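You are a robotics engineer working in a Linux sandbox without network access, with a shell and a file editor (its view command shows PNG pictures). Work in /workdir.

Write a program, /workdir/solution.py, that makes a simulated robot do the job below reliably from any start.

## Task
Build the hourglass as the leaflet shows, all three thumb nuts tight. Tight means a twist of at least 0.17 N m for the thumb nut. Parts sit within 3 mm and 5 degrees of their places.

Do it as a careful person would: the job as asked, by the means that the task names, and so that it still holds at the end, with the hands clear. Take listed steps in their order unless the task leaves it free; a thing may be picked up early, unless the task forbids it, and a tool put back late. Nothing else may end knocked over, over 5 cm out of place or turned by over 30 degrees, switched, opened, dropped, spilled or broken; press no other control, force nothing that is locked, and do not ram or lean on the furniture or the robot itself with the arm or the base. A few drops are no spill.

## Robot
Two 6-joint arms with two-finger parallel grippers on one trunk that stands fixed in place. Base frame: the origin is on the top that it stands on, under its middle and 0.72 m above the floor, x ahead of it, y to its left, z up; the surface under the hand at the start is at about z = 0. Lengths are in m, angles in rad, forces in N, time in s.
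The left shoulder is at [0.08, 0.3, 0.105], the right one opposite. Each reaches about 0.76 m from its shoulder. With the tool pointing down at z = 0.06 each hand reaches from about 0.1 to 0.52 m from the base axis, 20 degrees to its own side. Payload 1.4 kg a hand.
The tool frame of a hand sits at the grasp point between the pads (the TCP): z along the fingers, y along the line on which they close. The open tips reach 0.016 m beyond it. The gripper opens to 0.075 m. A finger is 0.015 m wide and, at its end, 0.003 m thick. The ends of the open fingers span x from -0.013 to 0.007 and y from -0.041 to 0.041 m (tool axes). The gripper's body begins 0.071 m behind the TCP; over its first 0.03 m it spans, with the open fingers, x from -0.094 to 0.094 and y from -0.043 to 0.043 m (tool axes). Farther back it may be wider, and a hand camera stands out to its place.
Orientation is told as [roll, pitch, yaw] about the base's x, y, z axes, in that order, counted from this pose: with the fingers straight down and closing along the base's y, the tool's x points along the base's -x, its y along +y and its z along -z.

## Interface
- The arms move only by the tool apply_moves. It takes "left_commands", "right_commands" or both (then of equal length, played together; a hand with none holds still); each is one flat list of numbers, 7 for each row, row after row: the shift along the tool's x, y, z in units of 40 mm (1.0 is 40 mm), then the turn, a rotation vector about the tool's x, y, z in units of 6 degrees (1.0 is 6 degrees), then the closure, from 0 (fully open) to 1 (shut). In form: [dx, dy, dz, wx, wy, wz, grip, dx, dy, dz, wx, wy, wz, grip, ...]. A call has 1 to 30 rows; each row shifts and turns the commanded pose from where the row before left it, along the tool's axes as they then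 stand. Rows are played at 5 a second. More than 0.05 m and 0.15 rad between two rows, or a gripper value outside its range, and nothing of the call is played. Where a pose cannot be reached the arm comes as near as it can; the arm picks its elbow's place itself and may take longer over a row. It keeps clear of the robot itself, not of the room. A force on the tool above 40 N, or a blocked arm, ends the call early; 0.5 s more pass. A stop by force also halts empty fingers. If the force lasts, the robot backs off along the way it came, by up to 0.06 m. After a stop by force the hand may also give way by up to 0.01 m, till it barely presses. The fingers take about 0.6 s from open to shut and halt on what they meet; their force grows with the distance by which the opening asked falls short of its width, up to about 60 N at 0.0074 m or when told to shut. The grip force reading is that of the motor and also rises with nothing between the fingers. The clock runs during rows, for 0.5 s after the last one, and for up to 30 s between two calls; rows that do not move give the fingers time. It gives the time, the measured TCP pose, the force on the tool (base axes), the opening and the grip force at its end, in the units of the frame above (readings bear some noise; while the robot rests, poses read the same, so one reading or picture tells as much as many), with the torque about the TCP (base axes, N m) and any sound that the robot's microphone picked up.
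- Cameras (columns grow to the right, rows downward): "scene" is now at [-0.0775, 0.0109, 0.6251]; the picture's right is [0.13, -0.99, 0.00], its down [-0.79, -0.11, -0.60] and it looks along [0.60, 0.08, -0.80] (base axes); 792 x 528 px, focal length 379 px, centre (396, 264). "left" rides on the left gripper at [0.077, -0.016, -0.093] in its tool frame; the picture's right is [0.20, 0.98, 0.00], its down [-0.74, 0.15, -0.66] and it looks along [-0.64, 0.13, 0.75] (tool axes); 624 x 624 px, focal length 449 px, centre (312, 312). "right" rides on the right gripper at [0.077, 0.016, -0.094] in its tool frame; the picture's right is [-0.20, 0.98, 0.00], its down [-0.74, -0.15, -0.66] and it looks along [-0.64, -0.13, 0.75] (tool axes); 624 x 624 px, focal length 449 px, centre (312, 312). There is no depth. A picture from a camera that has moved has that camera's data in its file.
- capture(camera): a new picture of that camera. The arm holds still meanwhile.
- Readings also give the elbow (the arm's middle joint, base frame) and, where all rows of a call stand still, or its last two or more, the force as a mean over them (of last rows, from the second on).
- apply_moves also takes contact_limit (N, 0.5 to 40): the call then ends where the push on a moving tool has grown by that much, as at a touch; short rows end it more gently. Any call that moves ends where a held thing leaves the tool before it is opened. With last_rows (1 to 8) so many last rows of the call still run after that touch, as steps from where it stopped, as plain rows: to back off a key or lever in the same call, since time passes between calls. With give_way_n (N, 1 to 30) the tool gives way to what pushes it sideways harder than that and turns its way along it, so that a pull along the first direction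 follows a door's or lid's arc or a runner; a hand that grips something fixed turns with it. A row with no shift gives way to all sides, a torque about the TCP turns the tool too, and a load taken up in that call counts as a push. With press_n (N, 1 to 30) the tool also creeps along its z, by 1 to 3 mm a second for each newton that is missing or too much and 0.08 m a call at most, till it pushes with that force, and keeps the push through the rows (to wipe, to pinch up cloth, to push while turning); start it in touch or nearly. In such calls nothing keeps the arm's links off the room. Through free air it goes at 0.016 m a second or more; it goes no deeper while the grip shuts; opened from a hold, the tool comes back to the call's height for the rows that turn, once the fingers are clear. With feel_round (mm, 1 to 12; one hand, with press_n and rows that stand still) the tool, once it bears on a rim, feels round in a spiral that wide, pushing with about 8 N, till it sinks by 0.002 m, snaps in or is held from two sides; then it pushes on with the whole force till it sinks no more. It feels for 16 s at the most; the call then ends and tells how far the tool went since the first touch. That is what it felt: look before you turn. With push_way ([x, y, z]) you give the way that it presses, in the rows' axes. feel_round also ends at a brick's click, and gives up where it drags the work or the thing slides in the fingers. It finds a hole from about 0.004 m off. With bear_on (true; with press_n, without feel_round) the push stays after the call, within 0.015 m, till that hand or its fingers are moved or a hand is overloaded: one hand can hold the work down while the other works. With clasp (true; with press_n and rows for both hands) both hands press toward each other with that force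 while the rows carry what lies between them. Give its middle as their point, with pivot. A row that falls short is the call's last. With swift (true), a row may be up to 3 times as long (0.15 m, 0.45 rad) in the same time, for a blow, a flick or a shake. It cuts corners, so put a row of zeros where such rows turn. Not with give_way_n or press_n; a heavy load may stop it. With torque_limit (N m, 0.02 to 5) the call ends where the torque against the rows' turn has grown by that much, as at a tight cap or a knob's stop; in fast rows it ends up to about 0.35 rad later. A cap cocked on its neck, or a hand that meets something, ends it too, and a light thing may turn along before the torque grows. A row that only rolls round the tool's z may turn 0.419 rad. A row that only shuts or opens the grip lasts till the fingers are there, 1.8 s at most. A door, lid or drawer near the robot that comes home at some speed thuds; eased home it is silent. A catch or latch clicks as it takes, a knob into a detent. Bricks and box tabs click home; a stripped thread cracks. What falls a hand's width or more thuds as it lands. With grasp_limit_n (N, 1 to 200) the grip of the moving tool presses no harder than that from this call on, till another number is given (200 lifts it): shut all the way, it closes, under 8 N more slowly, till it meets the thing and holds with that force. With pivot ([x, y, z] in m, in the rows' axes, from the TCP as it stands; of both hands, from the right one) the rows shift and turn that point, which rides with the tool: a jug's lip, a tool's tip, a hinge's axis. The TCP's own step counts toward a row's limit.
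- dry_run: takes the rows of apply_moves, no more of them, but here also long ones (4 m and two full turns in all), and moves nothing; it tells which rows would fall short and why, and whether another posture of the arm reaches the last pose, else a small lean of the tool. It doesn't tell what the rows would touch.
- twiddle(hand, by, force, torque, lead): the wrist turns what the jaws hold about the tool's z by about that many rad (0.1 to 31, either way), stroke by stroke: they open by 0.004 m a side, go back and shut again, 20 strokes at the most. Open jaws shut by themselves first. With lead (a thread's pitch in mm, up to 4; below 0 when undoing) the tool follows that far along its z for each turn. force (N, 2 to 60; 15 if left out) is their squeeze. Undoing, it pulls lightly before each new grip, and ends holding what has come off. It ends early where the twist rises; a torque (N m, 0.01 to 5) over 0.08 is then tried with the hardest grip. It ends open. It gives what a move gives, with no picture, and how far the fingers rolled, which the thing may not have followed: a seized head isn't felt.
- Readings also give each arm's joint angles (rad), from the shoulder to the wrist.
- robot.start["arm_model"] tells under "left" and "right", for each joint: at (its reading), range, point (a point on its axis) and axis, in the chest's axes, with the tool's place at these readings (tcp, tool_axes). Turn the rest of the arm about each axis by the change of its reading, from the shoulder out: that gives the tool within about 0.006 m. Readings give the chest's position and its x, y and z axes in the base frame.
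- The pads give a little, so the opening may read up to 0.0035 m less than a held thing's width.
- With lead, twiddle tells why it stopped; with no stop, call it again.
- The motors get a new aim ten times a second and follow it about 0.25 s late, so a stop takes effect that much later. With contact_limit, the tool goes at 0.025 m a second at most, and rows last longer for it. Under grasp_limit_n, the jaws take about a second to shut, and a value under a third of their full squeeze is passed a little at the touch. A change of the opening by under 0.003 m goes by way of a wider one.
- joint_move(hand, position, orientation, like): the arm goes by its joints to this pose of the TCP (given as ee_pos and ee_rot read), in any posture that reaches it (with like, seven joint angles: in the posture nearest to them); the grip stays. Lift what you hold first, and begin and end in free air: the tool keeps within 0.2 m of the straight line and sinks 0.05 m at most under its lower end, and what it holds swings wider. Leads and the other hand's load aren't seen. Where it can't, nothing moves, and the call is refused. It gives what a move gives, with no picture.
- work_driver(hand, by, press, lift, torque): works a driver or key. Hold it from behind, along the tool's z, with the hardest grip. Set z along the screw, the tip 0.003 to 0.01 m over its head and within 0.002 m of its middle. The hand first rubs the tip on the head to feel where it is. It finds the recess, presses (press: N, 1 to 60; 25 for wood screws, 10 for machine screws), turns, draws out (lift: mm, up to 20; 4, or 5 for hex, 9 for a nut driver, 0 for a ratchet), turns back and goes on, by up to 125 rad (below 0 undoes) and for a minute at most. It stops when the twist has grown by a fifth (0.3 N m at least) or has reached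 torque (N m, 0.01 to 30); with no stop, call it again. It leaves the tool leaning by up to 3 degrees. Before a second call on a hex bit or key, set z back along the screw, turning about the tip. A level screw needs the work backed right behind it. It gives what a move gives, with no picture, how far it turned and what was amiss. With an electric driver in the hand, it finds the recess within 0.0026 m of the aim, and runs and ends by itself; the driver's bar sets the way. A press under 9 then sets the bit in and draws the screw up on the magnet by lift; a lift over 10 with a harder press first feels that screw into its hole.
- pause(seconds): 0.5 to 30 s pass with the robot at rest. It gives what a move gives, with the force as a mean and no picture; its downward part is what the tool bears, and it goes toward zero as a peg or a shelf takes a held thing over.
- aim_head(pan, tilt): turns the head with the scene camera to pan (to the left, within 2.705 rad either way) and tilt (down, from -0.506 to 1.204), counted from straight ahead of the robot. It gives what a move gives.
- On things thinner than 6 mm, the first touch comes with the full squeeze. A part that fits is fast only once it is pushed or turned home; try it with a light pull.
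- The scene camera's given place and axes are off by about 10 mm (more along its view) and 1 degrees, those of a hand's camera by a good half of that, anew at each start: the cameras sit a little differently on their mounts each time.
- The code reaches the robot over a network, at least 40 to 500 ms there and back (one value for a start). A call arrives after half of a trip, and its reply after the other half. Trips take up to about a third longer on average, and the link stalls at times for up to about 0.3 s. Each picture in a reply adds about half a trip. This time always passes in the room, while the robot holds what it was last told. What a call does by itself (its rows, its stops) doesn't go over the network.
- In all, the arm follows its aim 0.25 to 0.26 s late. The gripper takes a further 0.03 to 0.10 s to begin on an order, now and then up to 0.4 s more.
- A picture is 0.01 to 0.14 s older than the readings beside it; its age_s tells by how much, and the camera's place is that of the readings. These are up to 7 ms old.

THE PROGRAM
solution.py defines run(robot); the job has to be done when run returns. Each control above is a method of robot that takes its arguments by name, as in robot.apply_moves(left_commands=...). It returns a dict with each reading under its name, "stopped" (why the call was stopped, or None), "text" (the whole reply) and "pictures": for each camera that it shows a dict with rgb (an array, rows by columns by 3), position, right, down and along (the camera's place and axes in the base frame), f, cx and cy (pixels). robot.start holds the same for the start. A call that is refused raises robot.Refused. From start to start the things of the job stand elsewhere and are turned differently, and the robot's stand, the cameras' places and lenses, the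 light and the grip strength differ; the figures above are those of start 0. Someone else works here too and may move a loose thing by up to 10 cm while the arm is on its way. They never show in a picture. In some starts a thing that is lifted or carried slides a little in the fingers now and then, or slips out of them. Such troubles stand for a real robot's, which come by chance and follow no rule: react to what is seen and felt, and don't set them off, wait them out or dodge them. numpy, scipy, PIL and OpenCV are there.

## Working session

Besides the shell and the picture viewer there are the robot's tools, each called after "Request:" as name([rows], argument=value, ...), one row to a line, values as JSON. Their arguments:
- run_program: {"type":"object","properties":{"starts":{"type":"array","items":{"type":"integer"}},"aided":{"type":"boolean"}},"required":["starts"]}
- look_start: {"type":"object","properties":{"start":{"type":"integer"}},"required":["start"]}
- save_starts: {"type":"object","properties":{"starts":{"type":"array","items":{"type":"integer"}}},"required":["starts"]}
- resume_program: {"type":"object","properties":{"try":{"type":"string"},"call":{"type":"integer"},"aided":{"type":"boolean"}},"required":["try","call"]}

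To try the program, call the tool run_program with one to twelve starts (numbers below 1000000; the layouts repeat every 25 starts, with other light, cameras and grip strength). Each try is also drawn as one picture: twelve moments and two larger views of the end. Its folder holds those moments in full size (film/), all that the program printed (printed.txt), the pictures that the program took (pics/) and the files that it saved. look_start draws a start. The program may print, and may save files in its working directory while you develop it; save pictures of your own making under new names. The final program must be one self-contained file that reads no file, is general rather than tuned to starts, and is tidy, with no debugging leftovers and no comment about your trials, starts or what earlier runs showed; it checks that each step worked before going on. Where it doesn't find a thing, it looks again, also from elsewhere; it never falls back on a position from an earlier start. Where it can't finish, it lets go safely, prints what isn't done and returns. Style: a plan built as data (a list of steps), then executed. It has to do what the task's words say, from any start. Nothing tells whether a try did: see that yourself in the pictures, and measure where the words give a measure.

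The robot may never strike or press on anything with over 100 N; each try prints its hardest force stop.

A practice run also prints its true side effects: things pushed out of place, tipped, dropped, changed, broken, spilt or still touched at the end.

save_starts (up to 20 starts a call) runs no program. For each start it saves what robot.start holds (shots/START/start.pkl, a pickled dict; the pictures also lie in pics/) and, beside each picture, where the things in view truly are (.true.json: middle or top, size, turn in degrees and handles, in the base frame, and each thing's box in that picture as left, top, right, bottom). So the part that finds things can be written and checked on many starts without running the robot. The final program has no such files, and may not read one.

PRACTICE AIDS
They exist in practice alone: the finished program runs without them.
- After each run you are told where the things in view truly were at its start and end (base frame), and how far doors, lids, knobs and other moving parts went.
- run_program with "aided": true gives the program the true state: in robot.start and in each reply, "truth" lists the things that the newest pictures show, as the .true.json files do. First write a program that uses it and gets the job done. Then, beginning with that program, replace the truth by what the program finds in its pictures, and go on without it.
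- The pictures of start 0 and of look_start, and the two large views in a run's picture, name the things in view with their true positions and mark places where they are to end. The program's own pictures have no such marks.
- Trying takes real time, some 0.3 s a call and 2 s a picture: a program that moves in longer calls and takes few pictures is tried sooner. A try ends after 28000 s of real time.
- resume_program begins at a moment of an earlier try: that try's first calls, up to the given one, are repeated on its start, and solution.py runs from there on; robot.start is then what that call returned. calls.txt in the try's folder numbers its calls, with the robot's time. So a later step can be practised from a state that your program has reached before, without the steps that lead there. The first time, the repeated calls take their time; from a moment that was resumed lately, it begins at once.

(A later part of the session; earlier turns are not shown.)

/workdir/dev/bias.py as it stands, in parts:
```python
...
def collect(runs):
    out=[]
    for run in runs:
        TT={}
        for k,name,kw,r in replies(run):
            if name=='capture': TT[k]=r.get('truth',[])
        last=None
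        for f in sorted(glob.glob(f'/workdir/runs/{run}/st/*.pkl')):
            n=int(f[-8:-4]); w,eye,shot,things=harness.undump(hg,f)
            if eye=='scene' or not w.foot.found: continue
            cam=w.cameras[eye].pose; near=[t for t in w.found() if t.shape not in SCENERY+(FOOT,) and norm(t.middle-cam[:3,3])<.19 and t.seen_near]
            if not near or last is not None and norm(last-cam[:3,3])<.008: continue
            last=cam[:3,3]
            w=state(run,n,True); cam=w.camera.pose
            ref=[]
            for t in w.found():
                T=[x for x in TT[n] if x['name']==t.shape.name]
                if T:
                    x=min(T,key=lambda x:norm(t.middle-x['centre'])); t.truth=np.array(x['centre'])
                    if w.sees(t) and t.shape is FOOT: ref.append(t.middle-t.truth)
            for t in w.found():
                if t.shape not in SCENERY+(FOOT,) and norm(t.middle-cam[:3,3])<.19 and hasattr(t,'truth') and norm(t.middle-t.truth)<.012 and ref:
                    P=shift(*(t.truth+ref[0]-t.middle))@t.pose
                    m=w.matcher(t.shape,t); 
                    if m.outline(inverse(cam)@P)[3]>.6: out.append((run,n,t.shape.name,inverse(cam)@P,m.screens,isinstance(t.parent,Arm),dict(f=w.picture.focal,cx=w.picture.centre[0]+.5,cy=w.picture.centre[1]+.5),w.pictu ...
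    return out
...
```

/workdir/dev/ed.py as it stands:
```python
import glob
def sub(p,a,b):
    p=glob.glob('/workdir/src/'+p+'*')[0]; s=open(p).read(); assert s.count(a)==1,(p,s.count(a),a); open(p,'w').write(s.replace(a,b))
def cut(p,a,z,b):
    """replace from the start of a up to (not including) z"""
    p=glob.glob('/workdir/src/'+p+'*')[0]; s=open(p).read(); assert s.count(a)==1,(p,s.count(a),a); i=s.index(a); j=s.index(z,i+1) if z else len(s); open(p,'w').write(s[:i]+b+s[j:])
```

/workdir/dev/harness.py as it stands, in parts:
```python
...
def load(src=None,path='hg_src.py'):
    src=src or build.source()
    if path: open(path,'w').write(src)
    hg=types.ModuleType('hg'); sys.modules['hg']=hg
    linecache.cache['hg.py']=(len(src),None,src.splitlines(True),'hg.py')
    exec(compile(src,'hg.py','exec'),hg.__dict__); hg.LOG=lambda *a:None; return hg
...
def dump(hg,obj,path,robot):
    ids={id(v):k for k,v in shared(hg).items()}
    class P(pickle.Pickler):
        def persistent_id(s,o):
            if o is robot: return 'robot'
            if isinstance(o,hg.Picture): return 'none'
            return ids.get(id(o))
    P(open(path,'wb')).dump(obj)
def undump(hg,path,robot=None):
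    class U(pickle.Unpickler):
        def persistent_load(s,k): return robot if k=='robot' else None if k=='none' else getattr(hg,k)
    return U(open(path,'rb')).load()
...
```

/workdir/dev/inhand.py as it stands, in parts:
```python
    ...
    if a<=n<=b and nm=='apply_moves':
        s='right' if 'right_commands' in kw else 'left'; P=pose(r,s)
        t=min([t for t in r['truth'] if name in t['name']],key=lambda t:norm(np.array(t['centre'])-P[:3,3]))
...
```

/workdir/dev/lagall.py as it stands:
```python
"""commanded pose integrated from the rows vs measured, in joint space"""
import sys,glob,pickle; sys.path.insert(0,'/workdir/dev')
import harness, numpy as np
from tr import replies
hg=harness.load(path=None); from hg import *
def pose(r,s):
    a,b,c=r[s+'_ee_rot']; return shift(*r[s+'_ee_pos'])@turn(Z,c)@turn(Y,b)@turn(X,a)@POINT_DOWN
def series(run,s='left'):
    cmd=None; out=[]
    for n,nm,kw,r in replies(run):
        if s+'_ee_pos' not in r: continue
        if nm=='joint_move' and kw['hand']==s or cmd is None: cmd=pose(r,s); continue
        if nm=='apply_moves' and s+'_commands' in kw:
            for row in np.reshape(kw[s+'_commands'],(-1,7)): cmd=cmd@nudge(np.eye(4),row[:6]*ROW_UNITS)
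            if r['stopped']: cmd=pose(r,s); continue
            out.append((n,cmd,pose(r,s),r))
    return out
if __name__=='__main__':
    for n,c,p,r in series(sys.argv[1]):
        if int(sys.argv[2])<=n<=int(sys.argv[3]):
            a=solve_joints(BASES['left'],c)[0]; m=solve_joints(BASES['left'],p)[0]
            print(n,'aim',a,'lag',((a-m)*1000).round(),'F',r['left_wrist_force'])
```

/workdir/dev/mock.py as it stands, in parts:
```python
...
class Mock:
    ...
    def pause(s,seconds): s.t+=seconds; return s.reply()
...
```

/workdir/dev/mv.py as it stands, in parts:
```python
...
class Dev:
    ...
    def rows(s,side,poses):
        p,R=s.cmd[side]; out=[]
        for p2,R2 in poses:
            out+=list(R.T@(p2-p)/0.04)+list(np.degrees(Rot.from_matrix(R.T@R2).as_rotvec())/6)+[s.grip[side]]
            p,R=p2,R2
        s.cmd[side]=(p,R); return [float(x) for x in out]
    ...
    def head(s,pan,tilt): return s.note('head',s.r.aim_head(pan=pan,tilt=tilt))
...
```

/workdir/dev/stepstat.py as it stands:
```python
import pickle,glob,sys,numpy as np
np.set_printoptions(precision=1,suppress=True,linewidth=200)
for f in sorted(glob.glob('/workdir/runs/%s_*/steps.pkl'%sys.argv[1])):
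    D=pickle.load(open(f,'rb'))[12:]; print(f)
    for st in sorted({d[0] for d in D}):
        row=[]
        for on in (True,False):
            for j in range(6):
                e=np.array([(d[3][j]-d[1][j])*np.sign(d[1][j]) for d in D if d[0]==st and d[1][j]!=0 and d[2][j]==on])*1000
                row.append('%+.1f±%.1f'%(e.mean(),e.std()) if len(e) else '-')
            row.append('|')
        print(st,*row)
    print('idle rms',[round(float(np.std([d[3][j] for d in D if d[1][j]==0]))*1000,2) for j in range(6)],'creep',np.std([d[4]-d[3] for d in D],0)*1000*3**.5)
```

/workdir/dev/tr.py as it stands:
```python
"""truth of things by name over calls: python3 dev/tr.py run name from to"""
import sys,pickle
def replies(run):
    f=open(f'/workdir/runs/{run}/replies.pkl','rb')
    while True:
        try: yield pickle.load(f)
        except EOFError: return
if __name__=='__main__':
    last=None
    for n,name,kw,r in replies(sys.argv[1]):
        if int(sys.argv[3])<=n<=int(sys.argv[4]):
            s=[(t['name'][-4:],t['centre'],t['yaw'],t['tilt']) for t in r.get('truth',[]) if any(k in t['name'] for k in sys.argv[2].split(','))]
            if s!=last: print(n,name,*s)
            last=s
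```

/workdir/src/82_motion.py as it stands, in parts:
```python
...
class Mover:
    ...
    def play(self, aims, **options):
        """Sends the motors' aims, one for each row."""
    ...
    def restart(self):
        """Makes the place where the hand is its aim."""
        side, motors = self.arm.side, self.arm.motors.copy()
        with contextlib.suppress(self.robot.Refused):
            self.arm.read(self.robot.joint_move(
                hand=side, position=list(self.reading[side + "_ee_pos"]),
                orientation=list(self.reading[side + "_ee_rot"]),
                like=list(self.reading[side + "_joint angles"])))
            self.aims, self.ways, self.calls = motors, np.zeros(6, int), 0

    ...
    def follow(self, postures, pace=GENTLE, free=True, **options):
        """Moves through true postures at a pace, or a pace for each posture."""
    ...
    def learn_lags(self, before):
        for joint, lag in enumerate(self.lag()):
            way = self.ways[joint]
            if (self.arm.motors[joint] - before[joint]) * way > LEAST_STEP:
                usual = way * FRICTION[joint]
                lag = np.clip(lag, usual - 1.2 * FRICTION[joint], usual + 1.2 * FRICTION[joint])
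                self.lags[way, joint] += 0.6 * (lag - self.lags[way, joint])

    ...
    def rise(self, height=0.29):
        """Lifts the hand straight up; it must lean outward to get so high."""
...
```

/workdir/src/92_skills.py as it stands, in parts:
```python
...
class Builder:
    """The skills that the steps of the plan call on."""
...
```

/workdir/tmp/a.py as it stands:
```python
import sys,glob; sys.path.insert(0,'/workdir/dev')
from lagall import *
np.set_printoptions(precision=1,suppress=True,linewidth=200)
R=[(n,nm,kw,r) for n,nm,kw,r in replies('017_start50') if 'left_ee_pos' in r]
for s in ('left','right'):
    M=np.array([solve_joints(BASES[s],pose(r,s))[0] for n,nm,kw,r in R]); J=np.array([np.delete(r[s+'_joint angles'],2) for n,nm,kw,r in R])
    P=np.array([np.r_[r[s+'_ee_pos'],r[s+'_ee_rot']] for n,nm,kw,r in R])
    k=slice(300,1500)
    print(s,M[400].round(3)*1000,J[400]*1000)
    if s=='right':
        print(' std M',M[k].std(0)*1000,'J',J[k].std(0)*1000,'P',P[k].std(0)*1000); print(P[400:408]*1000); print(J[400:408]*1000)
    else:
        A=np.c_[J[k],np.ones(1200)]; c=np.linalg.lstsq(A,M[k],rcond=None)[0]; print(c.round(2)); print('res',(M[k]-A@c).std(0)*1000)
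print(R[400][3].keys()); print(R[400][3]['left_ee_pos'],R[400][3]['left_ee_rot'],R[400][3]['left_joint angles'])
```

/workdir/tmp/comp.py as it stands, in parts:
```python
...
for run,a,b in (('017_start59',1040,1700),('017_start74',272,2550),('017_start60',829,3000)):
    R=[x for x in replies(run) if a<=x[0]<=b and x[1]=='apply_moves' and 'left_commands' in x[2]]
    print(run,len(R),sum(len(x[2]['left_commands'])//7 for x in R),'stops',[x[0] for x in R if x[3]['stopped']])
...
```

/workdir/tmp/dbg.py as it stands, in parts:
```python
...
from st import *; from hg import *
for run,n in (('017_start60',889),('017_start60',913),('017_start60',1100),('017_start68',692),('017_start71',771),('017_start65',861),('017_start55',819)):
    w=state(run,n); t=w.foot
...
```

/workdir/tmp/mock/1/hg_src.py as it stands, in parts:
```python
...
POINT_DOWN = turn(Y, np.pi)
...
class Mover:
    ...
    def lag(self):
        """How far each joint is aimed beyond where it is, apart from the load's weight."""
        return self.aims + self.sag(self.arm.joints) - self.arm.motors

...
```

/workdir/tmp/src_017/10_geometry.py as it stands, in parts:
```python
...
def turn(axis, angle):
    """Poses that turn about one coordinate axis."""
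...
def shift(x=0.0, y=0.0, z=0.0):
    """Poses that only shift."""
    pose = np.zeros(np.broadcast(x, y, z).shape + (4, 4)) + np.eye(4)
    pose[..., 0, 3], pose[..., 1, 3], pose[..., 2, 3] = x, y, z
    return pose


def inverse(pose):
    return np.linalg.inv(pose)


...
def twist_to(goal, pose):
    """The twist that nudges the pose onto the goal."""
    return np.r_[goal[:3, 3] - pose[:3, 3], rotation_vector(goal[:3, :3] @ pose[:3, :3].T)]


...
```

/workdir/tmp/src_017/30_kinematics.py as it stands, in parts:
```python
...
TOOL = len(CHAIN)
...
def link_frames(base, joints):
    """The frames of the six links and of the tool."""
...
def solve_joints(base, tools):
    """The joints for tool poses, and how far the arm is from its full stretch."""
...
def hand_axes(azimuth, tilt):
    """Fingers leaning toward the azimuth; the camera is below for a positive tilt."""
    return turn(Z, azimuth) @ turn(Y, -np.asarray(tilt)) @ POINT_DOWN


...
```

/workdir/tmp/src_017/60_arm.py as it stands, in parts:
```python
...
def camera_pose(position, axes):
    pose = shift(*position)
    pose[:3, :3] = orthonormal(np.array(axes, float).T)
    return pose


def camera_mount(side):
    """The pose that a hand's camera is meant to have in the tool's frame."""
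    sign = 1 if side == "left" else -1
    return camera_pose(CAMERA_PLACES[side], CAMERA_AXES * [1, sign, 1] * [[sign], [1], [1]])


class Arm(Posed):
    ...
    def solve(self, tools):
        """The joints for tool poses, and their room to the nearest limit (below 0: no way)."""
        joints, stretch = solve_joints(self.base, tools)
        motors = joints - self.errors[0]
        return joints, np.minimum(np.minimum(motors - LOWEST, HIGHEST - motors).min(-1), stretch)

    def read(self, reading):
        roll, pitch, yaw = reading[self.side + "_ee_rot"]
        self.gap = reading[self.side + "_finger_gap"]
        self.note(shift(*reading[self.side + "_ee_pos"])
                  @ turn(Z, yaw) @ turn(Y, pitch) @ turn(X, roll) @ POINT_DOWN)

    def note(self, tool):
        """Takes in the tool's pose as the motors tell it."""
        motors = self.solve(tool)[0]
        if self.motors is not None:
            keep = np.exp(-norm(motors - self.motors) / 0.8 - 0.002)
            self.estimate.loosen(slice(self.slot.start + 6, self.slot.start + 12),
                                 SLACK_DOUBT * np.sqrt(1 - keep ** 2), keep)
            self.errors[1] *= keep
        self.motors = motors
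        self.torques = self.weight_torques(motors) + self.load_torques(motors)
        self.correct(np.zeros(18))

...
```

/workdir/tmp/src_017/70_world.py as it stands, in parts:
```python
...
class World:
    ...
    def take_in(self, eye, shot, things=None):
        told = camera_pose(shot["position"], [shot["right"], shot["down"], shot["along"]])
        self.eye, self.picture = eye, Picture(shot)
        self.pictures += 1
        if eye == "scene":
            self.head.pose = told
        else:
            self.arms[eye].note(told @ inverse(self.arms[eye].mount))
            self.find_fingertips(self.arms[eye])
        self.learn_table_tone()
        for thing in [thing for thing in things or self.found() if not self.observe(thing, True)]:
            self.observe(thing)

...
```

```bash
cd /workdir; sed -i 's/k=slice(300,1500)/k=slice(300,1200)/; s/np.ones(1200)/np.ones(900)/' tmp/a.py; python3 tmp/a.py
```

```text
left [ -997.  -305.  1897.  1090. -1072. -1175.] [ 998. -305. 1897. 1089. 2642. 1175.]
[[-1.  -0.   0.  -0.   0.   0. ]
 [-0.   1.  -0.  -0.  -0.  -0. ]
 [-0.  -0.   1.  -0.  -0.  -0. ]
 [-0.  -0.   0.   1.  -0.   0. ]
 [ 0.  -0.  -0.  -0.  -1.   0. ]
 [ 0.   0.   0.   0.  -0.  -1. ]
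 [ 0.   0.  -0.   0.   1.6 -0. ]]
res [0.8 1.  1.2 1.3 1.  1.1]
right [ -14. -129. 1292. 1475.   11.   11.] [ -14. -127. 1290. 1477. 1583.   10.]
 std M [0.2 0.1 0.1 0.1 0.1 0.2] J [0.  0.6 0.  0.  0.  0. ] P [0. 0. 0. 0. 0. 0.]
[[ 324.4 -305.   287.6   -5.  -504.   -26. ]
 [ 324.4 -305.   287.6   -5.  -504.   -26. ]
 [ 324.4 -305.   287.6   -5.  -504.   -26. ]
 [ 324.4 -305.   287.6   -5.  -504.   -26. ]
 [ 324.4 -305.   287.6   -5.  -504.   -26. ]
 [ 324.4 -305.   287.6   -5.  -504.   -26. ]
 [ 324.4 -305.   287.6   -5.  -504.   -26. ]
 [ 324.4 -305.   287.6   -5.  -504.   -26. ]]
[[ -14. -127. 1290. 1477. 1583.   10.]
 [ -14. -127. 1290. 1477. 1583.   10.]
 [ -14. -127. 1290. 1477. 1583.   10.]
 [ -14. -127. 1290. 1477. 1583.   10.]
 [ -14. -127. 1290. 1477. 1583.   10.]
 [ -14. -127. 1290. 1477. 1583.   10.]
 [ -14. -127. 1290. 1477. 1583.   10.]
 [ -14. -127. 1290. 1477. 1583.   10.]]
dict_keys(['stopped', 'text', 'time_s', 'left_ee_pos', 'left_ee_rot', 'left_wrist_force', 'left_ft_torque', 'left_finger_gap', 'left_gripper_force', 'left_joint angles', 'left_elbow', 'right_ee_pos', 'right_ee_rot', 'right_wrist_force', 'right_ft_torque', 'right_finger_gap', 'right_gripper_force', 'right_joint angles', 'right_elbow', "left joints allow a turn about the tool's z of", 'chest position', 'chest axes', 'head pan, tilt', 'truth'])
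[0.3049, 0.1539, 0.2348] [-0.244, -1.113, 0.607] [0.998, -0.305, 0.0, 1.897, 1.089, 2.642, 1.175]
```

```bash
cd /workdir; cat > tmp/a.py <<'E'
import sys,glob,pickle; sys.path.insert(0,'/workdir/dev')
from lagall import *
np.set_printoptions(precision=2,suppress=True,linewidth=200)
run='017_start50'; s='left'
def motors(r): 
    J=np.delete(r[s+'_joint angles'],2)*[-1,1,1,1,-1,-1]; J[4]+=np.pi/2; return J
R=[(n,nm,kw,r) for n,nm,kw,r in replies(run) if 'left_ee_pos' in r]
E=np.array([twist_to(pose(r,s),link_frames(BASES[s],motors(r))[TOOL]) for n,nm,kw,r in R]); print('pose-FK(J) mean',E.mean(0)*1000,'std',E.std(0)*1000)
# camera told vs both
byn={n:r for n,nm,kw,r in R}; A=[];B=[]
for f in sorted(glob.glob(f'/workdir/runs/{run}/st/*.pkl'))[10:200]:
    n=int(f[-8:-4]); w,eye,shot,_=harness.undump(hg,f)
    if eye!=s: continue
    told=camera_pose(shot["position"],[shot["right"],shot["down"],shot["along"]])@inverse(w.arms[s].mount)
    r=byn.get(n) or byn.get(n-1)
    if r is None: continue
    A.append(twist_to(inverse(pose(r,s))@told,np.eye(4))); B.append(twist_to(inverse(link_frames(BASES[s],motors(r))[TOOL])@told,np.eye(4)))
mad=lambda A:1.48*np.median(abs(A-np.median(A,0)),0)*1000
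print(len(A),n in byn,shot['position'],shot['right']); print('cam-pose',np.median(A,0)*1000,mad(A)); print('cam-FK(J)',np.median(B,0)*1000,mad(B))
# successive readings in a settle
for n,nm,kw,r in R[330:352]: print(n,nm[:5],len(kw.get('left_commands',[]))//7,(motors(r)*1000).round().astype(int),(solve_joints(BASES[s],pose(r,s))[0]*1000).round(1))
E
python3 tmp/a.py
```

```text
pose-FK(J) mean [ 0.16 -0.01 -0.18 -0.06  0.03 -0.02] std [0.23 0.26 0.3  0.93 1.07 1.04]
172 False [0.23 0.24 0.25] [-0.04  0.99 -0.15]
cam-pose [-0.43 -0.37  0.42  0.14  0.16 -0.49] [0.29 0.36 0.36 0.81 0.86 0.68]
cam-FK(J) [-0.49 -0.38  0.68  0.19  0.13 -0.7 ] [0.34 0.46 0.37 0.83 0.87 0.95]
533 apply 2 [  84 -244 1705 1157  663  789] [  82.7 -244.9 1707.2 1154.9  662.2  787.7]
534 apply 2 [  84 -243 1705 1157  663  803] [  83.9 -241.2 1704.6 1157.6  663.3  803.2]
535 apply 2 [  86 -243 1705 1157  670  801] [  84.3 -242.1 1705.2 1157.   671.   801.7]
536 apply 2 [  89 -243 1705 1157  676  798] [  87.4 -242.1 1704.8 1157.3  675.3  797. ]
537 apply 2 [  89 -243 1705 1157  676  787] [  88.  -242.6 1705.8 1156.8  675.8  787.3]
538 apply 2 [  93 -244 1705 1157  676  805] [  91.1 -243.4 1707.1 1155.3  675.6  804.3]
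540 apply 2 [  93 -244 1707 1157  676  799] [  90.7 -243.1 1706.8 1156.   675.   798.4]
541 apply 2 [  93 -244 1707 1157  676  798] [  91.4 -243.4 1707.5 1155.5  676.3  798.2]
542 apply 2 [  93 -244 1707 1157  679  787] [  90.9 -243.5 1706.5 1156.4  678.3  785.6]
543 apply 2 [  93 -244 1707 1157  686  794] [  91.5 -243.9 1707.1 1155.7  684.6  792. ]
544 apply 2 [  91 -246 1709 1157  684  817] [  90.6 -243.1 1706.5 1158.7  685.9  818.2]
545 apply 2 [  94 -248 1714 1157  684  810] [  92.9 -248.1 1713.6 1157.2  685.2  809.4]
546 apply 2 [  94 -255 1719 1157  684  824] [  92.3 -254.7 1717.7 1157.   684.3  822.1]
548 apply 6 [  98 -213 1721 1161  690  833] [  95.3 -212.1 1719.3 1159.9  687.6  830.6]
551 apply 25 [  82 -274 2250  658  662  784] [  81.8 -273.6 2249.1  656.3  661.8  784.1]
552 apply 1 [  79 -276 2250  648  651  782] [  77.6 -275.5 2251.7  645.7  650.9  780.6]
554 apply 14 [ 387 -339 2215 1007  766 1164] [ 385.6 -338.2 2214.8 1005.1  765.6 1162.6]
556 apply 1 [ 394 -342 2213 1007  772 1166] [ 393.4 -341.8 2213.1 1005.3  771.4 1164.1]
558 apply 27 [  79  773  696 1028 -520 -675] [  78.5  775.5  694.1 1029.2 -520.6 -676.4]
561 apply 13 [  75  740 1141  649 -513 -679] [  75.2  740.7 1140.4  648.1 -513.4 -679.4]
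562 apply 2 [  75  738 1138  653 -515 -679] [  75.2  739.5 1137.9  649.5 -514.1 -677.4]
563 apply 2 [  75  738 1117  668 -527 -679] [  75.1  740.  1114.9  670.4 -525.4 -679. ]
```

```bash
cd /workdir; cat > tmp/a.py <<'E'
import sys,glob,pickle; sys.path.insert(0,'/workdir/dev')
from lagall import *
np.set_printoptions(precision=2,suppress=True,linewidth=200)
def motors(r,s):
    g=1 if s=='left' else -1
    J=np.delete(r[s+'_joint angles'],2)*[-g,1,1,1,-g,-g]; J[4]+=g*np.pi/2; return J
for run in ['017_start51','017_start61','017_start68','015_start47','014_start7']:
  R=[(n,nm,kw,r) for n,nm,kw,r in replies(run) if 'left_ee_pos' in r]; byn={n:r for n,nm,kw,r in R}; rows={n:len(kw.get('left_commands',kw.get('right_commands',[])))//7 for n,nm,kw,r in R}
  for s in ('left','right'):
    E=np.array([twist_to(inverse(link_frames(BASES[s],motors(r,s))[TOOL])@pose(r,s),np.eye(4)) for n,nm,kw,r in R])
    E=np.unique(E,axis=0)
    B=[]
    for f in sorted(glob.glob(f'/workdir/runs/{run}/st/*.pkl'))[::2]:
        n=int(f[-8:-4])
        if rows.get(n-1)!=2: continue
        try: w,eye,shot,_=harness.undump(hg,f)
        except Exception: break
        if eye!=s: continue
        B.append(inverse(link_frames(BASES[s],motors(byn[n-1],s))[TOOL])@camera_pose(shot["position"],[shot["right"],shot["down"],shot["along"]]))
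    print(run,s,len(E),'pose-FK',E.mean(0)*1000,'max',abs(E).max(0).round(4)*1000)
    if len(B)>5:
        B=np.array(B); D=np.array([twist_to(b,camera_mount(s)) for b in B]); print('    cam',len(B),np.median(B[:,:3,3],0)*1000,np.median(D,0)[3:]*1000,'sd',D.std(0)*1000)
E
python3 tmp/a.py; sed -n 1,71p src/30_kinematics.py | head -32
```

```text
017_start51 left 1194 pose-FK [-0.04 -0.    0.28 -0.   -0.01  0.02] max [0.9 0.8 1.  3.2 3.  3. ]
    cam 50 [ 77.3  -16.51 -93.79] [-0.13 -0.08  0.85] sd [0.42 0.37 0.31 0.98 0.94 0.95]
017_start51 right 161 pose-FK [-0.09 -0.02  0.29 -0.08 -0.21  0.4 ] max [0.6 0.4 0.8 2.6 2.6 3. ]
017_start61 left 1001 pose-FK [-0.04  0.02  0.29 -0.02 -0.07 -0.01] max [1.1 0.9 1.1 3.6 3.9 3.1]
    cam 60 [ 76.68 -16.79 -93.55] [ 0.67  0.81 -0.55] sd [0.48 0.31 0.27 1.01 1.04 1.07]
017_start61 right 368 pose-FK [-0.11  0.02  0.27  0.05 -0.   -0.01] max [0.9 0.9 0.9 2.9 2.9 2.4]
    cam 23 [ 78.34  16.08 -92.39] [-0.72  1.62  0.46] sd [0.18 0.3  0.26 0.81 1.11 0.92]
017_start68 left 1858 pose-FK [-0.04 -0.01  0.28  0.   -0.02 -0.06] max [1.2 0.8 1.1 3.9 3.6 3.4]
    cam 119 [ 76.75 -15.89 -93.21] [0.43 0.1  0.48] sd [0.35 0.37 0.34 0.95 0.97 1.01]
017_start68 right 259 pose-FK [-0.14 -0.02  0.23 -0.07 -0.25  0.1 ] max [0.9 0.8 1.  2.7 3.5 2.5]
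    cam 10 [ 77.89  15.99 -92.37] [0.5  0.54 0.68] sd [0.22 0.25 0.43 0.95 1.9  0.63]
015_start47 left 105 pose-FK [-0.14  0.1   0.2   0.07 -0.77 -0.21] max [0.6 0.4 0.9 2.3 2.5 2.2]
015_start47 right 604 pose-FK [-0.05  0.02  0.28  0.01 -0.05  0.01] max [0.8 0.8 0.8 3.3 3.5 3.7]
    cam 36 [ 77.93  16.19 -92.72] [ 1.44 -0.1  -0.45] sd [0.26 0.4  0.3  1.27 1.25 1.54]
# -------------------------------------------------------------- kinematics
# Joints: base turn, shoulder, elbow, wrist pitch, wrist yaw, roll.

SHOULDER, UPPER_ARM, FOREARM, BEND = (0.02, 0.0, 0.105), 0.264, 0.2522, 0.2402
WRIST, HAND, CRANK = 0.074, 0.166, 0.044
CHAIN = [(shift(), Z), (shift(*SHOULDER), Y), (shift(z=UPPER_ARM) @ turn(Y, -BEND), Y),
         (shift(z=FOREARM) @ turn(Y, BEND), Y), (shift(z=WRIST), X), (shift(), Z)]
TOOL = len(CHAIN)
LOWEST = np.array([-2.55, -1.536, 0.035, -1.536, -1.536, -2.059])
HIGHEST = np.array([2.55, 2.059, 3.054, 1.536, 1.536, 2.059])
POINT_DOWN = turn(Y, np.pi)
FULL_GAP = 75 * MM
PAD = np.array([0.5 * MM, 0, 9 * MM])   # the spot of the fingertips that bears on a part


def link_frames(base, joints):
    """The frames of the six links and of the tool."""
    frame, frames = shift(*base), []
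    for i, (offset, axis) in enumerate(CHAIN):
        frame = frame @ offset @ turn(axis, joints[..., i])
        frames.append(frame)
    return np.stack(frames + [frame @ shift(CRANK, 0, HAND)], -3)


def joint_twists(base, joints):
    """One column for each joint: its motion as a twist about the base's origin."""
    frames = link_frames(base, joints)
    axes = np.array([frames[i, :3, axis] for i, (_, axis) in enumerate(CHAIN)])
    return np.vstack([cross(frames[:TOOL, :3, 3], axes).T, axes.T])


def solve_joints(base, tools):Traceback (most recent call last):
  File "/workdir/tmp/a.py", line 8, in <module>
    R=[(n,nm,kw,r) for n,nm,kw,r in replies(run) if 'left_ee_pos' in r]; byn={n:r for n,nm,kw,r in R}; rows={n:len(kw.get('left_commands',kw.get('right_commands',[])))//7 for n,nm,kw,r in R}
                                    ~~~~~~~^^^^^
  File "/workdir/dev/tr.py", line 4, in replies
    f=open(f'/workdir/runs/{run}/replies.pkl','rb')
FileNotFoundError: [Errno 2] No such file or directory: '/workdir/runs/014_start7/replies.pkl'
```

```bash
cd /workdir; cat > tmp/e2.py <<'E'
import sys; sys.path.insert(0,'/workdir/dev')
from ed import *
cut('60','    def read(self, reading):','        if self.motors is not None:','''    def told_pose(self, reading):
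        roll, pitch, yaw = reading[self.side + "_ee_rot"]
        return (shift(*reading[self.side + "_ee_pos"])
                @ turn(Z, yaw) @ turn(Y, pitch) @ turn(X, roll) @ POINT_DOWN)

    def read(self, reading):
        """Takes in the joint angles, which bear less noise than the poses that are told."""
        self.gap = reading[self.side + "_finger_gap"]
        motors = np.delete(reading[self.side + "_joint angles"], 2)
        motors[4] -= np.pi / 2
        motors[[0, 4, 5]] *= -self.sign
''')
sub('70','''            self.arms[eye].note(told @ inverse(self.arms[eye].mount))
''','')
sub('70','''        told = camera_pose(shot["position"], [shot["right"], shot["down"], shot["along"]])
''','')
sub('70','''            self.head.pose = told
''','''            self.head.pose = camera_pose(shot["position"], [shot["right"], shot["down"], shot["along"]])
''')
sub('82','''        side, motors = self.arm.side, self.arm.motors.copy()
''','''        side, motors = self.arm.side, self.arm.solve(self.arm.told_pose(self.reading))[0]
''')
E
python3 tmp/e2.py; grep -n "note(" src/*.py dev/*.py | cut -c1-140
cat > solution.py <<'E'
import sys, os
sys.path.insert(0, '/workdir/dev')
import harness, numpy as np, pickle
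def run(robot):
    hg = harness.load()
    b = hg.Builder(robot); m = b.movers['left']; arm = m.arm; dice = np.random.default_rng(int(robot.start['left_joint angles'][3]*1000))
    m.rise(); log = open('settling.txt', 'w')
    for i in range(10):
        tool = hg.shift(0.36 + dice.uniform(-.08, .04), 0.22 + dice.uniform(-.1, .1), 0.26) @ hg.turn(2, -0.3 + dice.uniform(-.3, .3)) @ hg.hand_axes(0, 40*hg.DEG)
        m.follow(arm.solve(tool)[0][None], [hg.FAST, hg.GENTLE / 2][i % 2]); s = []
        for k in range(3):
            a = arm.motors; arm.read(robot.pause(seconds=0.5)); s.append(((arm.motors - a) * 1000).round().astype(int))
        print(i % 2, *s, file=log, flush=True)
    home = arm.motors.copy(); out = []
    for i in range(200):
        style = i % 4
        js = dice.choice(6, 3, replace=False); steps = np.zeros(6)
        steps[js] = np.sign(dice.normal(size=3) + (home - arm.motors)[js] / 0.01) * dice.uniform(1.5, 6, 3) * 1e-3 * np.array([1,1,1,1.5,1.5,2])[js]
        ways = np.sign(steps).astype(int); onward = ways == m.ways
        lags = np.where(onward, ways * np.maximum(ways * m.lag(), 0.6 * hg.FRICTION), 0.8 * m.lags[ways, range(6)])
        aim = np.where(ways != 0, arm.motors + steps + lags, m.aims); a0 = m.aims.copy(); lag0 = m.lag()
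        before, m.ways = arm.motors, np.where(ways != 0, ways, m.ways)
        pre = aim - steps * 1.0 - ways * 0.002
        pre = np.where(onward, a0, pre)
        rows = [[aim, aim], list(np.linspace(a0, aim, 7)[1:]) + [aim], [pre, pre] + list(np.linspace(pre, aim, 6)[1:]) + [aim], [aim] * 6][style]
        m.play(rows); m.learn_lags(before); first = arm.motors.copy()
        if i % 3 == 0: arm.read(robot.pause(seconds=0.5))
        out.append((style, steps, onward, first - before, arm.motors - before, lag0, m.lag(), aim - a0))
    pickle.dump(out, open('steps.pkl', 'wb'))
E
```

```text
dev/mv.py:7:    def note(s,tag,r):
dev/mv.py:28:            s.note(tag,r)
dev/mv.py:45:    def cap(s,cam,tag='cap'): return s.note(tag,s.r.capture(camera=cam))
dev/mv.py:46:    def head(s,pan,tilt): return s.note('head',s.r.aim_head(pan=pan,tilt=tilt))
dev/sv.py:24:    for side,a in w.arms.items(): a.gap=o.arms[side].gap; a.note(a.tool_at(o.arms[side].motors))
dev/xp.py:8:    def note(s,tag,r):
dev/xp.py:10:        return Dev.note(s,tag,r)
```

Request:
run_program(starts=[1,9,13], aided=true)

```text
start 1: the program ran to its end; ended at 586 s after 321 calls; force stops 0; side effects: none; picture: runs/019_start1/film.png
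truly, at the start (base frame, m): marble foot middle [0.412, 0.139, 0.092], turned 120.0 degrees; glass bulb middle [0.538, 0.43, 0.076], turned 76.0 degrees; cork ring middle [0.443, 0.397, 0.006], turned 58.0 degrees; cork ring middle [0.214, 0.429, 0.006], turned 154.0 degrees; marble top middle [0.195, -0.092, 0.006], turned -69.0 degrees; brass collar middle [0.216, 0.261, 0.013], turned 86.0 degrees; walnut column middle [0.574, 0.337, 0.067], turned -138.0 degrees; brass collar middle [0.335, 0.322, 0.013], turned 37.0 degrees; walnut column middle [0.529, 0.297, 0.067], turned -138.0 degrees; brass collar middle [0.36, -0.044, 0.013], turned -47.0 degrees; walnut column middle [0.485, 0.257, 0.067], turned -138.0 degrees; thumb nut middle [0.293, 0.364, 0.009], turned -102.0 degrees; thumb nut middle [0.278, 0.17, 0.009], turned 81.0 degrees; thumb nut middle [0.085, 0.151, 0.009], turned 111.0 degrees; leaflet middle [0.54, -0.042, 0.133], turned -135.0 degrees
truly, at the end (base frame, m): marble foot middle [0.412, 0.139, 0.092], turned 120.0 degrees; glass bulb middle [0.538, 0.43, 0.076], turned 76.0 degrees; cork ring middle [0.443, 0.397, 0.006], turned 58.0 degrees; cork ring middle [0.214, 0.429, 0.006], turned 154.0 degrees; marble top middle [0.195, -0.092, 0.006], turned -69.0 degrees; brass collar middle [0.216, 0.261, 0.013], turned 86.0 degrees; walnut column middle [0.574, 0.337, 0.067], turned -138.0 degrees; brass collar middle [0.335, 0.322, 0.013], turned 37.0 degrees; walnut column middle [0.529, 0.297, 0.067], turned -138.0 degrees; brass collar middle [0.36, -0.044, 0.013], turned -47.0 degrees; walnut column middle [0.485, 0.257, 0.067], turned -138.0 degrees; thumb nut middle [0.293, 0.364, 0.009], turned -102.0 degrees; thumb nut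 middle [0.278, 0.17, 0.009], turned 81.0 degrees; thumb nut middle [0.085, 0.151, 0.009], turned 111.0 degrees; parts board middle [0.556, 0.267, 0.012], turned -138.0 degrees; leaflet middle [0.54, -0.042, 0.133], turned -135.0 degrees

start 9: the program ran to its end; ended at 495 s after 319 calls; force stops 0; side effects: none; picture: runs/019_start9/film.png
truly, at the start (base frame, m): marble foot middle [0.422, 0.226, 0.092], turned 144.0 degrees; glass bulb middle [0.634, 0.259, 0.084], turned 55.0 degrees; cork ring middle [0.459, 0.47, 0.006], turned 51.0 degrees; cork ring middle [0.496, 0.056, 0.006], turned -128.0 degrees; marble top middle [0.356, -0.023, 0.006], turned -147.0 degrees; brass collar middle [0.295, 0.326, 0.013], turned -59.0 degrees; walnut column middle [0.635, 0.425, 0.067], turned -124.0 degrees; brass collar middle [0.227, -0.06, 0.013], turned -100.0 degrees; walnut column middle [0.602, 0.375, 0.067], turned -124.0 degrees; brass collar middle [0.47, 0.104, 0.013], turned 23.0 degrees; walnut column middle [0.568, 0.325, 0.067], turned -124.0 degrees; thumb nut middle [0.201, 0.024, 0.009], turned 150.0 degrees; thumb nut middle [0.436, 0.371, 0.009], turned 16.0 degrees; thumb nut middle [0.208, 0.287, 0.009], turned -162.0 degrees; leaflet middle [0.639, -0.026, 0.133], turned -135.0 degrees
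truly, at the end (base frame, m): marble foot middle [0.422, 0.226, 0.092], turned 144.0 degrees; glass bulb middle [0.634, 0.259, 0.084], turned 55.0 degrees; cork ring middle [0.459, 0.47, 0.006], turned 51.0 degrees; cork ring middle [0.496, 0.056, 0.006], turned -128.0 degrees; marble top middle [0.356, -0.023, 0.006], turned -147.0 degrees; brass collar middle [0.295, 0.326, 0.013], turned -59.0 degrees; walnut column middle [0.635, 0.425, 0.067], turned -124.0 degrees; brass collar middle [0.227, -0.06, 0.013], turned -100.0 degrees; walnut column middle [0.602, 0.375, 0.067], turned -124.0 degrees; brass collar middle [0.47, 0.104, 0.013], turned 23.0 degrees; walnut column middle [0.568, 0.325, 0.067], turned -124.0 degrees; thumb nut middle [0.201, 0.024, 0.009], turned 150.0 degrees; thumb nut middle [0.436, 0.371, 0.009], turned 16.0 degrees; thumb nut middle [0.208, 0.287, 0.009], turned -162.0 degrees; leaflet middle [0.639, -0.026, 0.133], turned -135.0 degrees; parts board middle [0.635, 0.352, 0.012], turned -124.0 degrees

start 13: the program ran to its end; ended at 486 s after 319 calls; force stops 0; side effects: none; picture: runs/019_start13/film.png
truly, at the start (base frame, m): marble foot middle [0.348, 0.149, 0.092], turned -117.0 degrees; glass bulb middle [0.617, 0.271, 0.084], turned 143.0 degrees; cork ring middle [0.42, 0.313, 0.006], turned 92.0 degrees; cork ring middle [0.365, 0.435, 0.006], turned -32.0 degrees; marble top middle [0.256, -0.062, 0.006], turned -144.0 degrees; brass collar middle [0.403, 0.381, 0.013], turned -165.0 degrees; walnut column middle [0.572, 0.339, 0.067], turned -136.0 degrees; brass collar middle [0.318, 0.347, 0.013], turned -60.0 degrees; walnut column middle [0.529, 0.297, 0.067], turned -136.0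 degrees; brass collar middle [0.133, 0.199, 0.013], turned -167.0 degrees; walnut column middle [0.486, 0.256, 0.067], turned -136.0 degrees; thumb nut middle [0.501, 0.113, 0.009], turned 153.0 degrees; thumb nut middle [0.444, 0.059, 0.009], turned -100.0 degrees; thumb nut middle [0.218, 0.192, 0.009], turned -111.0 degrees; leaflet middle [0.556, -0.04, 0.133], turned -135.0 degrees
truly, at the end (base frame, m): marble foot middle [0.348, 0.149, 0.092], turned -117.0 degrees; glass bulb middle [0.617, 0.271, 0.084], turned 143.0 degrees; cork ring middle [0.42, 0.313, 0.006], turned 92.0 degrees; cork ring middle [0.365, 0.435, 0.006], turned -32.0 degrees; marble top middle [0.256, -0.062, 0.006], turned -144.0 degrees; brass collar middle [0.403, 0.381, 0.013], turned -165.0 degrees; walnut column middle [0.572, 0.339, 0.067], turned -136.0 degrees; brass collar middle [0.318, 0.347, 0.013], turned -60.0 degrees; walnut column middle [0.529, 0.297, 0.067], turned -136.0 degrees; brass collar middle [0.133, 0.199, 0.013], turned -167.0 degrees; walnut column middle [0.486, 0.256, 0.067], turned -136.0 degrees; thumb nut middle [0.501, 0.113, 0.009], turned 153.0 degrees; thumb nut middle [0.444, 0.059, 0.009], turned -100.0 degrees; thumb nut middle [0.218, 0.192, 0.009], turned -111.0 degrees; leaflet middle [0.556, -0.04, 0.133], turned -135.0 degrees; parts board middle [0.557, 0.268, 0.012], turned -136.0 degrees
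```

```bash
cd /workdir; python3 dev/stepstat.py 019; paste runs/019_start1/settling.txt | cut -c1-90;  head -6 runs/019_start9/settling.txt
```

```text
/workdir/runs/019_start1/steps.pkl
0 +0.3±2.0 -1.3±3.2 -1.6±3.0 -2.6±2.9 -0.6±4.0 -1.2±3.4 | +0.2±1.0 -2.3±1.0 -2.4±1.5 -4.4±2.1 -3.4±1.9 -4.3±2.6 |
1 -1.0±2.3 -2.3±2.3 -0.5±2.9 +0.4±4.2 +0.5±4.6 +1.5±3.3 | +0.4±1.1 -2.9±1.6 -2.5±1.8 -5.2±2.0 -1.4±3.0 -3.7±2.2 |
2 -1.7±1.1 -1.8±2.6 -0.7±2.0 -2.1±2.4 -1.4±4.0 -0.6±4.1 | +0.3±2.6 -2.4±2.3 -2.9±1.6 -2.6±2.8 -3.2±2.0 -4.6±2.2 |
3 -3.1±0.9 -1.1±2.2 -2.8±3.0 -2.0±3.2 -1.7±4.7 +0.4±4.2 | +1.1±1.9 -1.5±1.3 -3.1±1.2 -5.0±1.7 -0.4±3.5 -3.1±2.0 |
idle rms [1.5, 1.41, 1.59, 2.6, 2.68, 2.83] creep [0.5 0.5 1.  0.6 1.  0.7]
/workdir/runs/019_start13/steps.pkl
0 -1.4±2.5 -1.7±3.4 -3.7±1.7 -1.6±1.9 -0.5±3.0 -1.8±3.3 | -0.2±1.9 -2.8±1.1 -1.8±3.5 -3.2±2.3 -1.9±2.6 -2.5±3.4 |
1 -1.5±1.7 -0.9±3.0 -0.8±3.0 -0.9±2.7 -2.2±3.1 +0.7±3.4 | +0.6±1.3 -2.8±1.1 -2.5±2.0 -3.6±2.7 -2.2±1.6 -2.1±2.7 |
2 -0.9±3.4 -0.8±2.7 +0.0±2.7 -3.5±3.2 -0.1±3.6 -0.6±2.0 | +1.9±1.8 -2.1±1.6 -2.3±1.4 -3.3±2.4 -2.3±1.9 -2.9±2.1 |
3 -2.1±3.2 -1.4±2.1 -1.7±1.7 -2.3±3.7 -2.8±2.6 -0.7±3.1 | +0.9±1.7 -2.1±2.3 -2.7±1.6 -2.8±3.1 -2.2±2.6 -3.0±3.4 |
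idle rms [1.5, 1.49, 1.73, 2.09, 2.71, 2.49] creep [0.6 0.4 0.7 0.5 0.8 1.1]
/workdir/runs/019_start9/steps.pkl
0 -0.3±2.3 -2.7±2.4 -1.1±3.2 -0.7±4.5 -1.0±2.6 -0.6±3.2 | -0.6±1.6 -3.4±1.6 -1.6±2.9 -5.2±3.7 -2.4±1.7 -3.2±2.6 |
1 -0.5±3.3 -1.0±4.0 -1.4±3.2 -3.4±3.0 -0.9±4.3 -0.6±3.4 | +0.3±1.3 -2.7±1.5 -2.9±2.0 -3.9±2.0 -2.0±2.2 -3.3±2.8 |
2 -1.3±2.4 -2.4±2.1 -2.3±2.1 -0.7±5.4 -2.0±2.9 -1.7±3.5 | +0.2±1.5 -2.3±1.3 -1.0±3.9 -3.7±2.6 -3.9±2.1 -2.6±2.7 |
3 -1.5±1.7 -0.6±2.9 -2.4±1.9 -4.2±2.9 -1.0±2.9 -1.2±3.5 | +0.0±1.3 -2.7±2.0 -2.0±2.2 -2.1±3.2 -2.4±0.9 -2.4±2.4 |
idle rms [1.69, 2.36, 2.01, 2.95, 2.48, 2.79] creep [0.7 0.4 0.6 0.6 0.3 0.8]
0 [ 0  0  0 -2  0  0] [0 0 0 0 0 0] [-2  0  1  0  0  0]
1 [ 0 -2  0  0  0  0] [0 0 0 0 0 0] [2 0 0 0 0 0]
0 [0 0 0 0 2 0] [0 0 0 0 0 0] [0 0 0 0 0 0]
1 [ 0  2 -4  0  0  4] [0 0 0 0 0 0] [0 0 0 0 2 0]
0 [ 0  0  0  0 -2  0] [0 0 0 2 0 0] [0 0 0 0 0 0]
1 [ 0  2 -2  0  0 -2] [0 0 0 0 0 0] [0 0 0 0 0 0]
0 [ 0  0  0  0 -2 -1] [-2  0  0  0  0  0] [0 0 1 0 0 0]
1 [-1  0 -2  0  0  0] [0 0 0 0 0 0] [0 0 0 0 0 0]
0 [0 0 0 0 0 2] [4 0 0 3 2 3] [0 0 0 0 0 0]
1 [ 0  0 -1  0  0  0] [0 0 0 0 0 0] [0 0 0 0 0 0]
0 [0 0 0 0 0 0] [0 0 1 0 0 0] [0 0 0 0 0 0]
1 [ 0  0  0  0 -1  0] [0 0 0 0 0 0] [0 0 0 0 0 0]
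0 [0 0 0 0 2 2] [ 0  0 -2  0  0  0] [0 0 0 0 0 0]
1 [ 0  0  0 -2 -2 -2] [0 0 0 0 0 0] [ 0 -2  0  0 -1  0]
0 [ 0  0 -2  0 -1 -2] [0 0 0 0 0 0] [-1  0  0  0  0  0]
1 [2 0 1 0 1 2] [0 0 0 0 0 0] [0 0 0 0 0 0]
```

```bash
cd /workdir; cat > tmp/a.py <<'E'
import pickle,numpy as np
np.set_printoptions(precision=1,suppress=True,linewidth=200)
D=pickle.load(open('/workdir/runs/019_start1/steps.pkl','rb'))
for j in (1,3):
    print('joint',j)
    for d in D[100:126]:
        print(d[0],'want %5.1f daim %6.1f moved %5.1f (+%4.1f) lag %5.1f -> %5.1f'%tuple(1000*x for x in (d[1][j],d[7][j],d[3][j],d[4][j]-d[3][j],d[5][j],d[6][j])),'' )
E
python3 tmp/a.py | pr -2 -t -w 140; cat > tmp/b.py <<'E'
import pickle,numpy as np,glob
from collections import Counter
for f in glob.glob('/workdir/runs/019*/steps.pkl'):
    D=pickle.load(open(f,'rb'))
    print(sorted(Counter(int(round(d[3][j]*1000*np.sign(d[5][j]))) for d in D for j in range(6) if d[1][j]==0).items()))
E
python3 tmp/b.py; sed -n 1,200p src/60_arm.py | grep -n "def read" -A22
```

```text
joint 1								      joint 3
0 want	 0.0 daim    0.0 moved	 0.0 (+ 0.0) lag -14.2 -> -14.2	      0 want  -2.8 daim	  -2.8 moved   0.0 (+ 0.0) lag -20.1 -> -22.9
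1 want	 0.0 daim    0.0 moved	 0.0 (+ 0.0) lag -14.2 -> -14.2	      1 want  -8.5 daim	  -8.5 moved   0.0 (+ 0.0) lag -22.9 -> -31.3
2 want	-5.6 daim   -5.6 moved	-1.0 (+ 0.0) lag -14.2 -> -18.8	      2 want  -7.0 daim	  -7.0 moved  -9.0 (+ 0.0) lag -31.3 -> -29.3
3 want	 0.0 daim    0.0 moved	 0.0 (+ 0.0) lag -18.8 -> -18.8	      3 want  -4.4 daim	  -4.4 moved  -4.0 (+ 0.0) lag -29.3 -> -29.8
0 want	 0.0 daim    0.0 moved	 0.0 (+ 0.0) lag -18.8 -> -18.8	      0 want   0.0 daim	   0.0 moved  -8.0 (+ 0.0) lag -29.8 -> -21.8
1 want	 0.0 daim    0.0 moved	 0.0 (+ 0.0) lag -18.8 -> -18.8	      1 want   0.0 daim	   0.0 moved  -2.0 (+ 0.0) lag -21.8 -> -19.8
2 want	 5.2 daim   28.8 moved	 3.0 (+ 0.0) lag -18.8 ->   7.0	      2 want   0.0 daim	   0.0 moved   0.0 (+ 0.0) lag -19.8 -> -19.8
3 want	-3.0 daim  -22.6 moved	-2.0 (+ 0.0) lag   7.0 -> -13.6	      3 want   0.0 daim	   0.0 moved   0.0 (+ 0.0) lag -19.8 -> -19.8
0 want	 0.0 daim    0.0 moved	 0.0 (+ 0.0) lag -13.6 -> -13.6	      0 want   0.0 daim	   0.0 moved   0.0 (+ 0.0) lag -19.8 -> -19.8
1 want	-2.7 daim   -2.7 moved	 0.0 (+ 0.0) lag -13.6 -> -16.3	      1 want   0.0 daim	   0.0 moved   0.0 (+ 0.0) lag -19.8 -> -19.8
2 want	 2.4 daim   23.9 moved	 0.0 (+ 0.0) lag -16.3 ->   7.6	      2 want   0.0 daim	   0.0 moved  -2.0 (+ 0.0) lag -19.8 -> -17.8
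3 want	 5.0 daim    5.2 moved	 6.0 (+ 0.0) lag   7.6 ->   6.8	      3 want   0.0 daim	   0.0 moved   0.0 (+ 0.0) lag -17.8 -> -17.8
0 want	 0.0 daim    0.0 moved	 0.0 (+ 0.0) lag   6.8 ->   6.8	      0 want   5.3 daim	  29.6 moved   0.0 (+ 0.0) lag -17.8 ->	 11.8
1 want	-5.3 daim  -23.7 moved	 0.0 (+ 0.0) lag   6.8 -> -16.9	      1 want   0.0 daim	   0.0 moved   4.0 (+ 0.0) lag	11.8 ->	  7.8
2 want	 0.0 daim    0.0 moved	 0.0 (+ 0.0) lag -16.9 -> -16.9	      2 want   3.6 daim	   6.1 moved   0.0 (+ 0.0) lag	 7.8 ->	 13.8
3 want	 0.0 daim    0.0 moved	-2.0 (+ 0.0) lag -16.9 -> -14.9	      3 want  -3.0 daim	 -32.3 moved  -2.0 (+ 0.0) lag	13.8 -> -16.4
0 want	 0.0 daim    0.0 moved	 0.0 (+ 0.0) lag -14.9 -> -14.9	      0 want   0.0 daim	   0.0 moved  -2.0 (+ 0.0) lag -16.4 -> -14.4
1 want	 0.0 daim    0.0 moved	 0.0 (+ 0.0) lag -14.9 -> -14.9	      1 want   0.0 daim	   0.0 moved   0.0 (+ 0.0) lag -14.4 -> -14.4
2 want	-5.6 daim   -5.6 moved	-2.0 (+ 0.0) lag -14.9 -> -18.5	      2 want   0.0 daim	   0.0 moved   0.0 (+ 0.0) lag -14.4 -> -14.4
3 want	-3.4 daim   -3.4 moved	-5.0 (+ 0.0) lag -18.5 -> -16.9	      3 want   0.0 daim	   0.0 moved   0.0 (+ 0.0) lag -14.4 -> -14.4
0 want	 3.9 daim   26.2 moved	 3.0 (+ 0.0) lag -16.9 ->   6.3	      0 want   0.0 daim	   0.0 moved   0.0 (+-2.0) lag -14.4 -> -12.4
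1 want	 0.0 daim    0.0 moved	 0.0 (+ 0.0) lag   6.3 ->   6.3	      1 want   0.0 daim	   0.0 moved   0.0 (+ 0.0) lag -12.4 -> -12.4
2 want	 0.0 daim    0.0 moved	 0.0 (+ 0.0) lag   6.3 ->   6.3	      2 want   2.4 daim	  21.2 moved   2.0 (+ 0.0) lag -12.4 ->	  6.7
3 want	 0.0 daim    0.0 moved	 0.0 (+ 0.0) lag   6.3 ->   6.3	      3 want   0.0 daim	   0.0 moved   0.0 (+ 0.0) lag	 6.7 ->	  6.7
0 want	-4.8 daim  -24.7 moved	 0.0 (+ 0.0) lag   6.3 -> -18.4	      0 want   5.8 daim	   9.3 moved   2.0 (+ 0.0) lag	 6.7 ->	 14.0
1 want	 0.0 daim    0.0 moved	-3.0 (+ 0.0) lag -18.4 -> -15.4	      1 want  -8.2 daim	 -34.8 moved  -5.0 (+ 0.0) lag	14.0 -> -15.8
[(-5, 1), (-4, 2), (-3, 2), (-2, 29), (-1, 23), (0, 302), (1, 29), (2, 107), (3, 29), (4, 20), (5, 27), (6, 8), (7, 12), (8, 2), (9, 5), (10, 1), (11, 1)]
[(-4, 1), (-3, 1), (-2, 17), (-1, 9), (0, 348), (1, 38), (2, 95), (3, 30), (4, 24), (5, 14), (6, 7), (7, 9), (8, 2), (9, 3), (11, 1), (13, 1)]
[(-4, 2), (-3, 1), (-2, 21), (-1, 10), (0, 336), (1, 33), (2, 119), (3, 28), (4, 18), (5, 17), (6, 3), (7, 6), (8, 1), (9, 5)]
74:    def read(self, reading):
75-        """Takes in the joint angles, which bear less noise than the poses that are told."""
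76-        self.gap = reading[self.side + "_finger_gap"]
77-        motors = np.delete(reading[self.side + "_joint angles"], 2)
78-        motors[4] -= np.pi / 2
79-        motors[[0, 4, 5]] *= -self.sign
80-        if self.motors is not None:
81-            keep = np.exp(-norm(motors - self.motors) / 0.8 - 0.002)
82-            self.estimate.loosen(slice(self.slot.start + 6, self.slot.start + 12),
83-                                 SLACK_DOUBT * np.sqrt(1 - keep ** 2), keep)
84-            self.errors[1] *= keep
85-        self.motors = motors
86-        self.torques = self.weight_torques(motors) + self.load_torques(motors)
87-        self.correct(np.zeros(18))
88-
89-    def torques_of(self, joints, masses):
90-        frames, twists = link_frames(self.base, joints), joint_twists(self.base, joints)
91-        torques = np.zeros(6)
92-        for link, mass, centre in masses:
93-            point = (frames[link] @ shift(*centre))[:3, 3]
94-            torques[:link + 1] -= 9.81 * mass * (twist_about(point) @ twists)[2, :link + 1]
95-        return torques
96-
```

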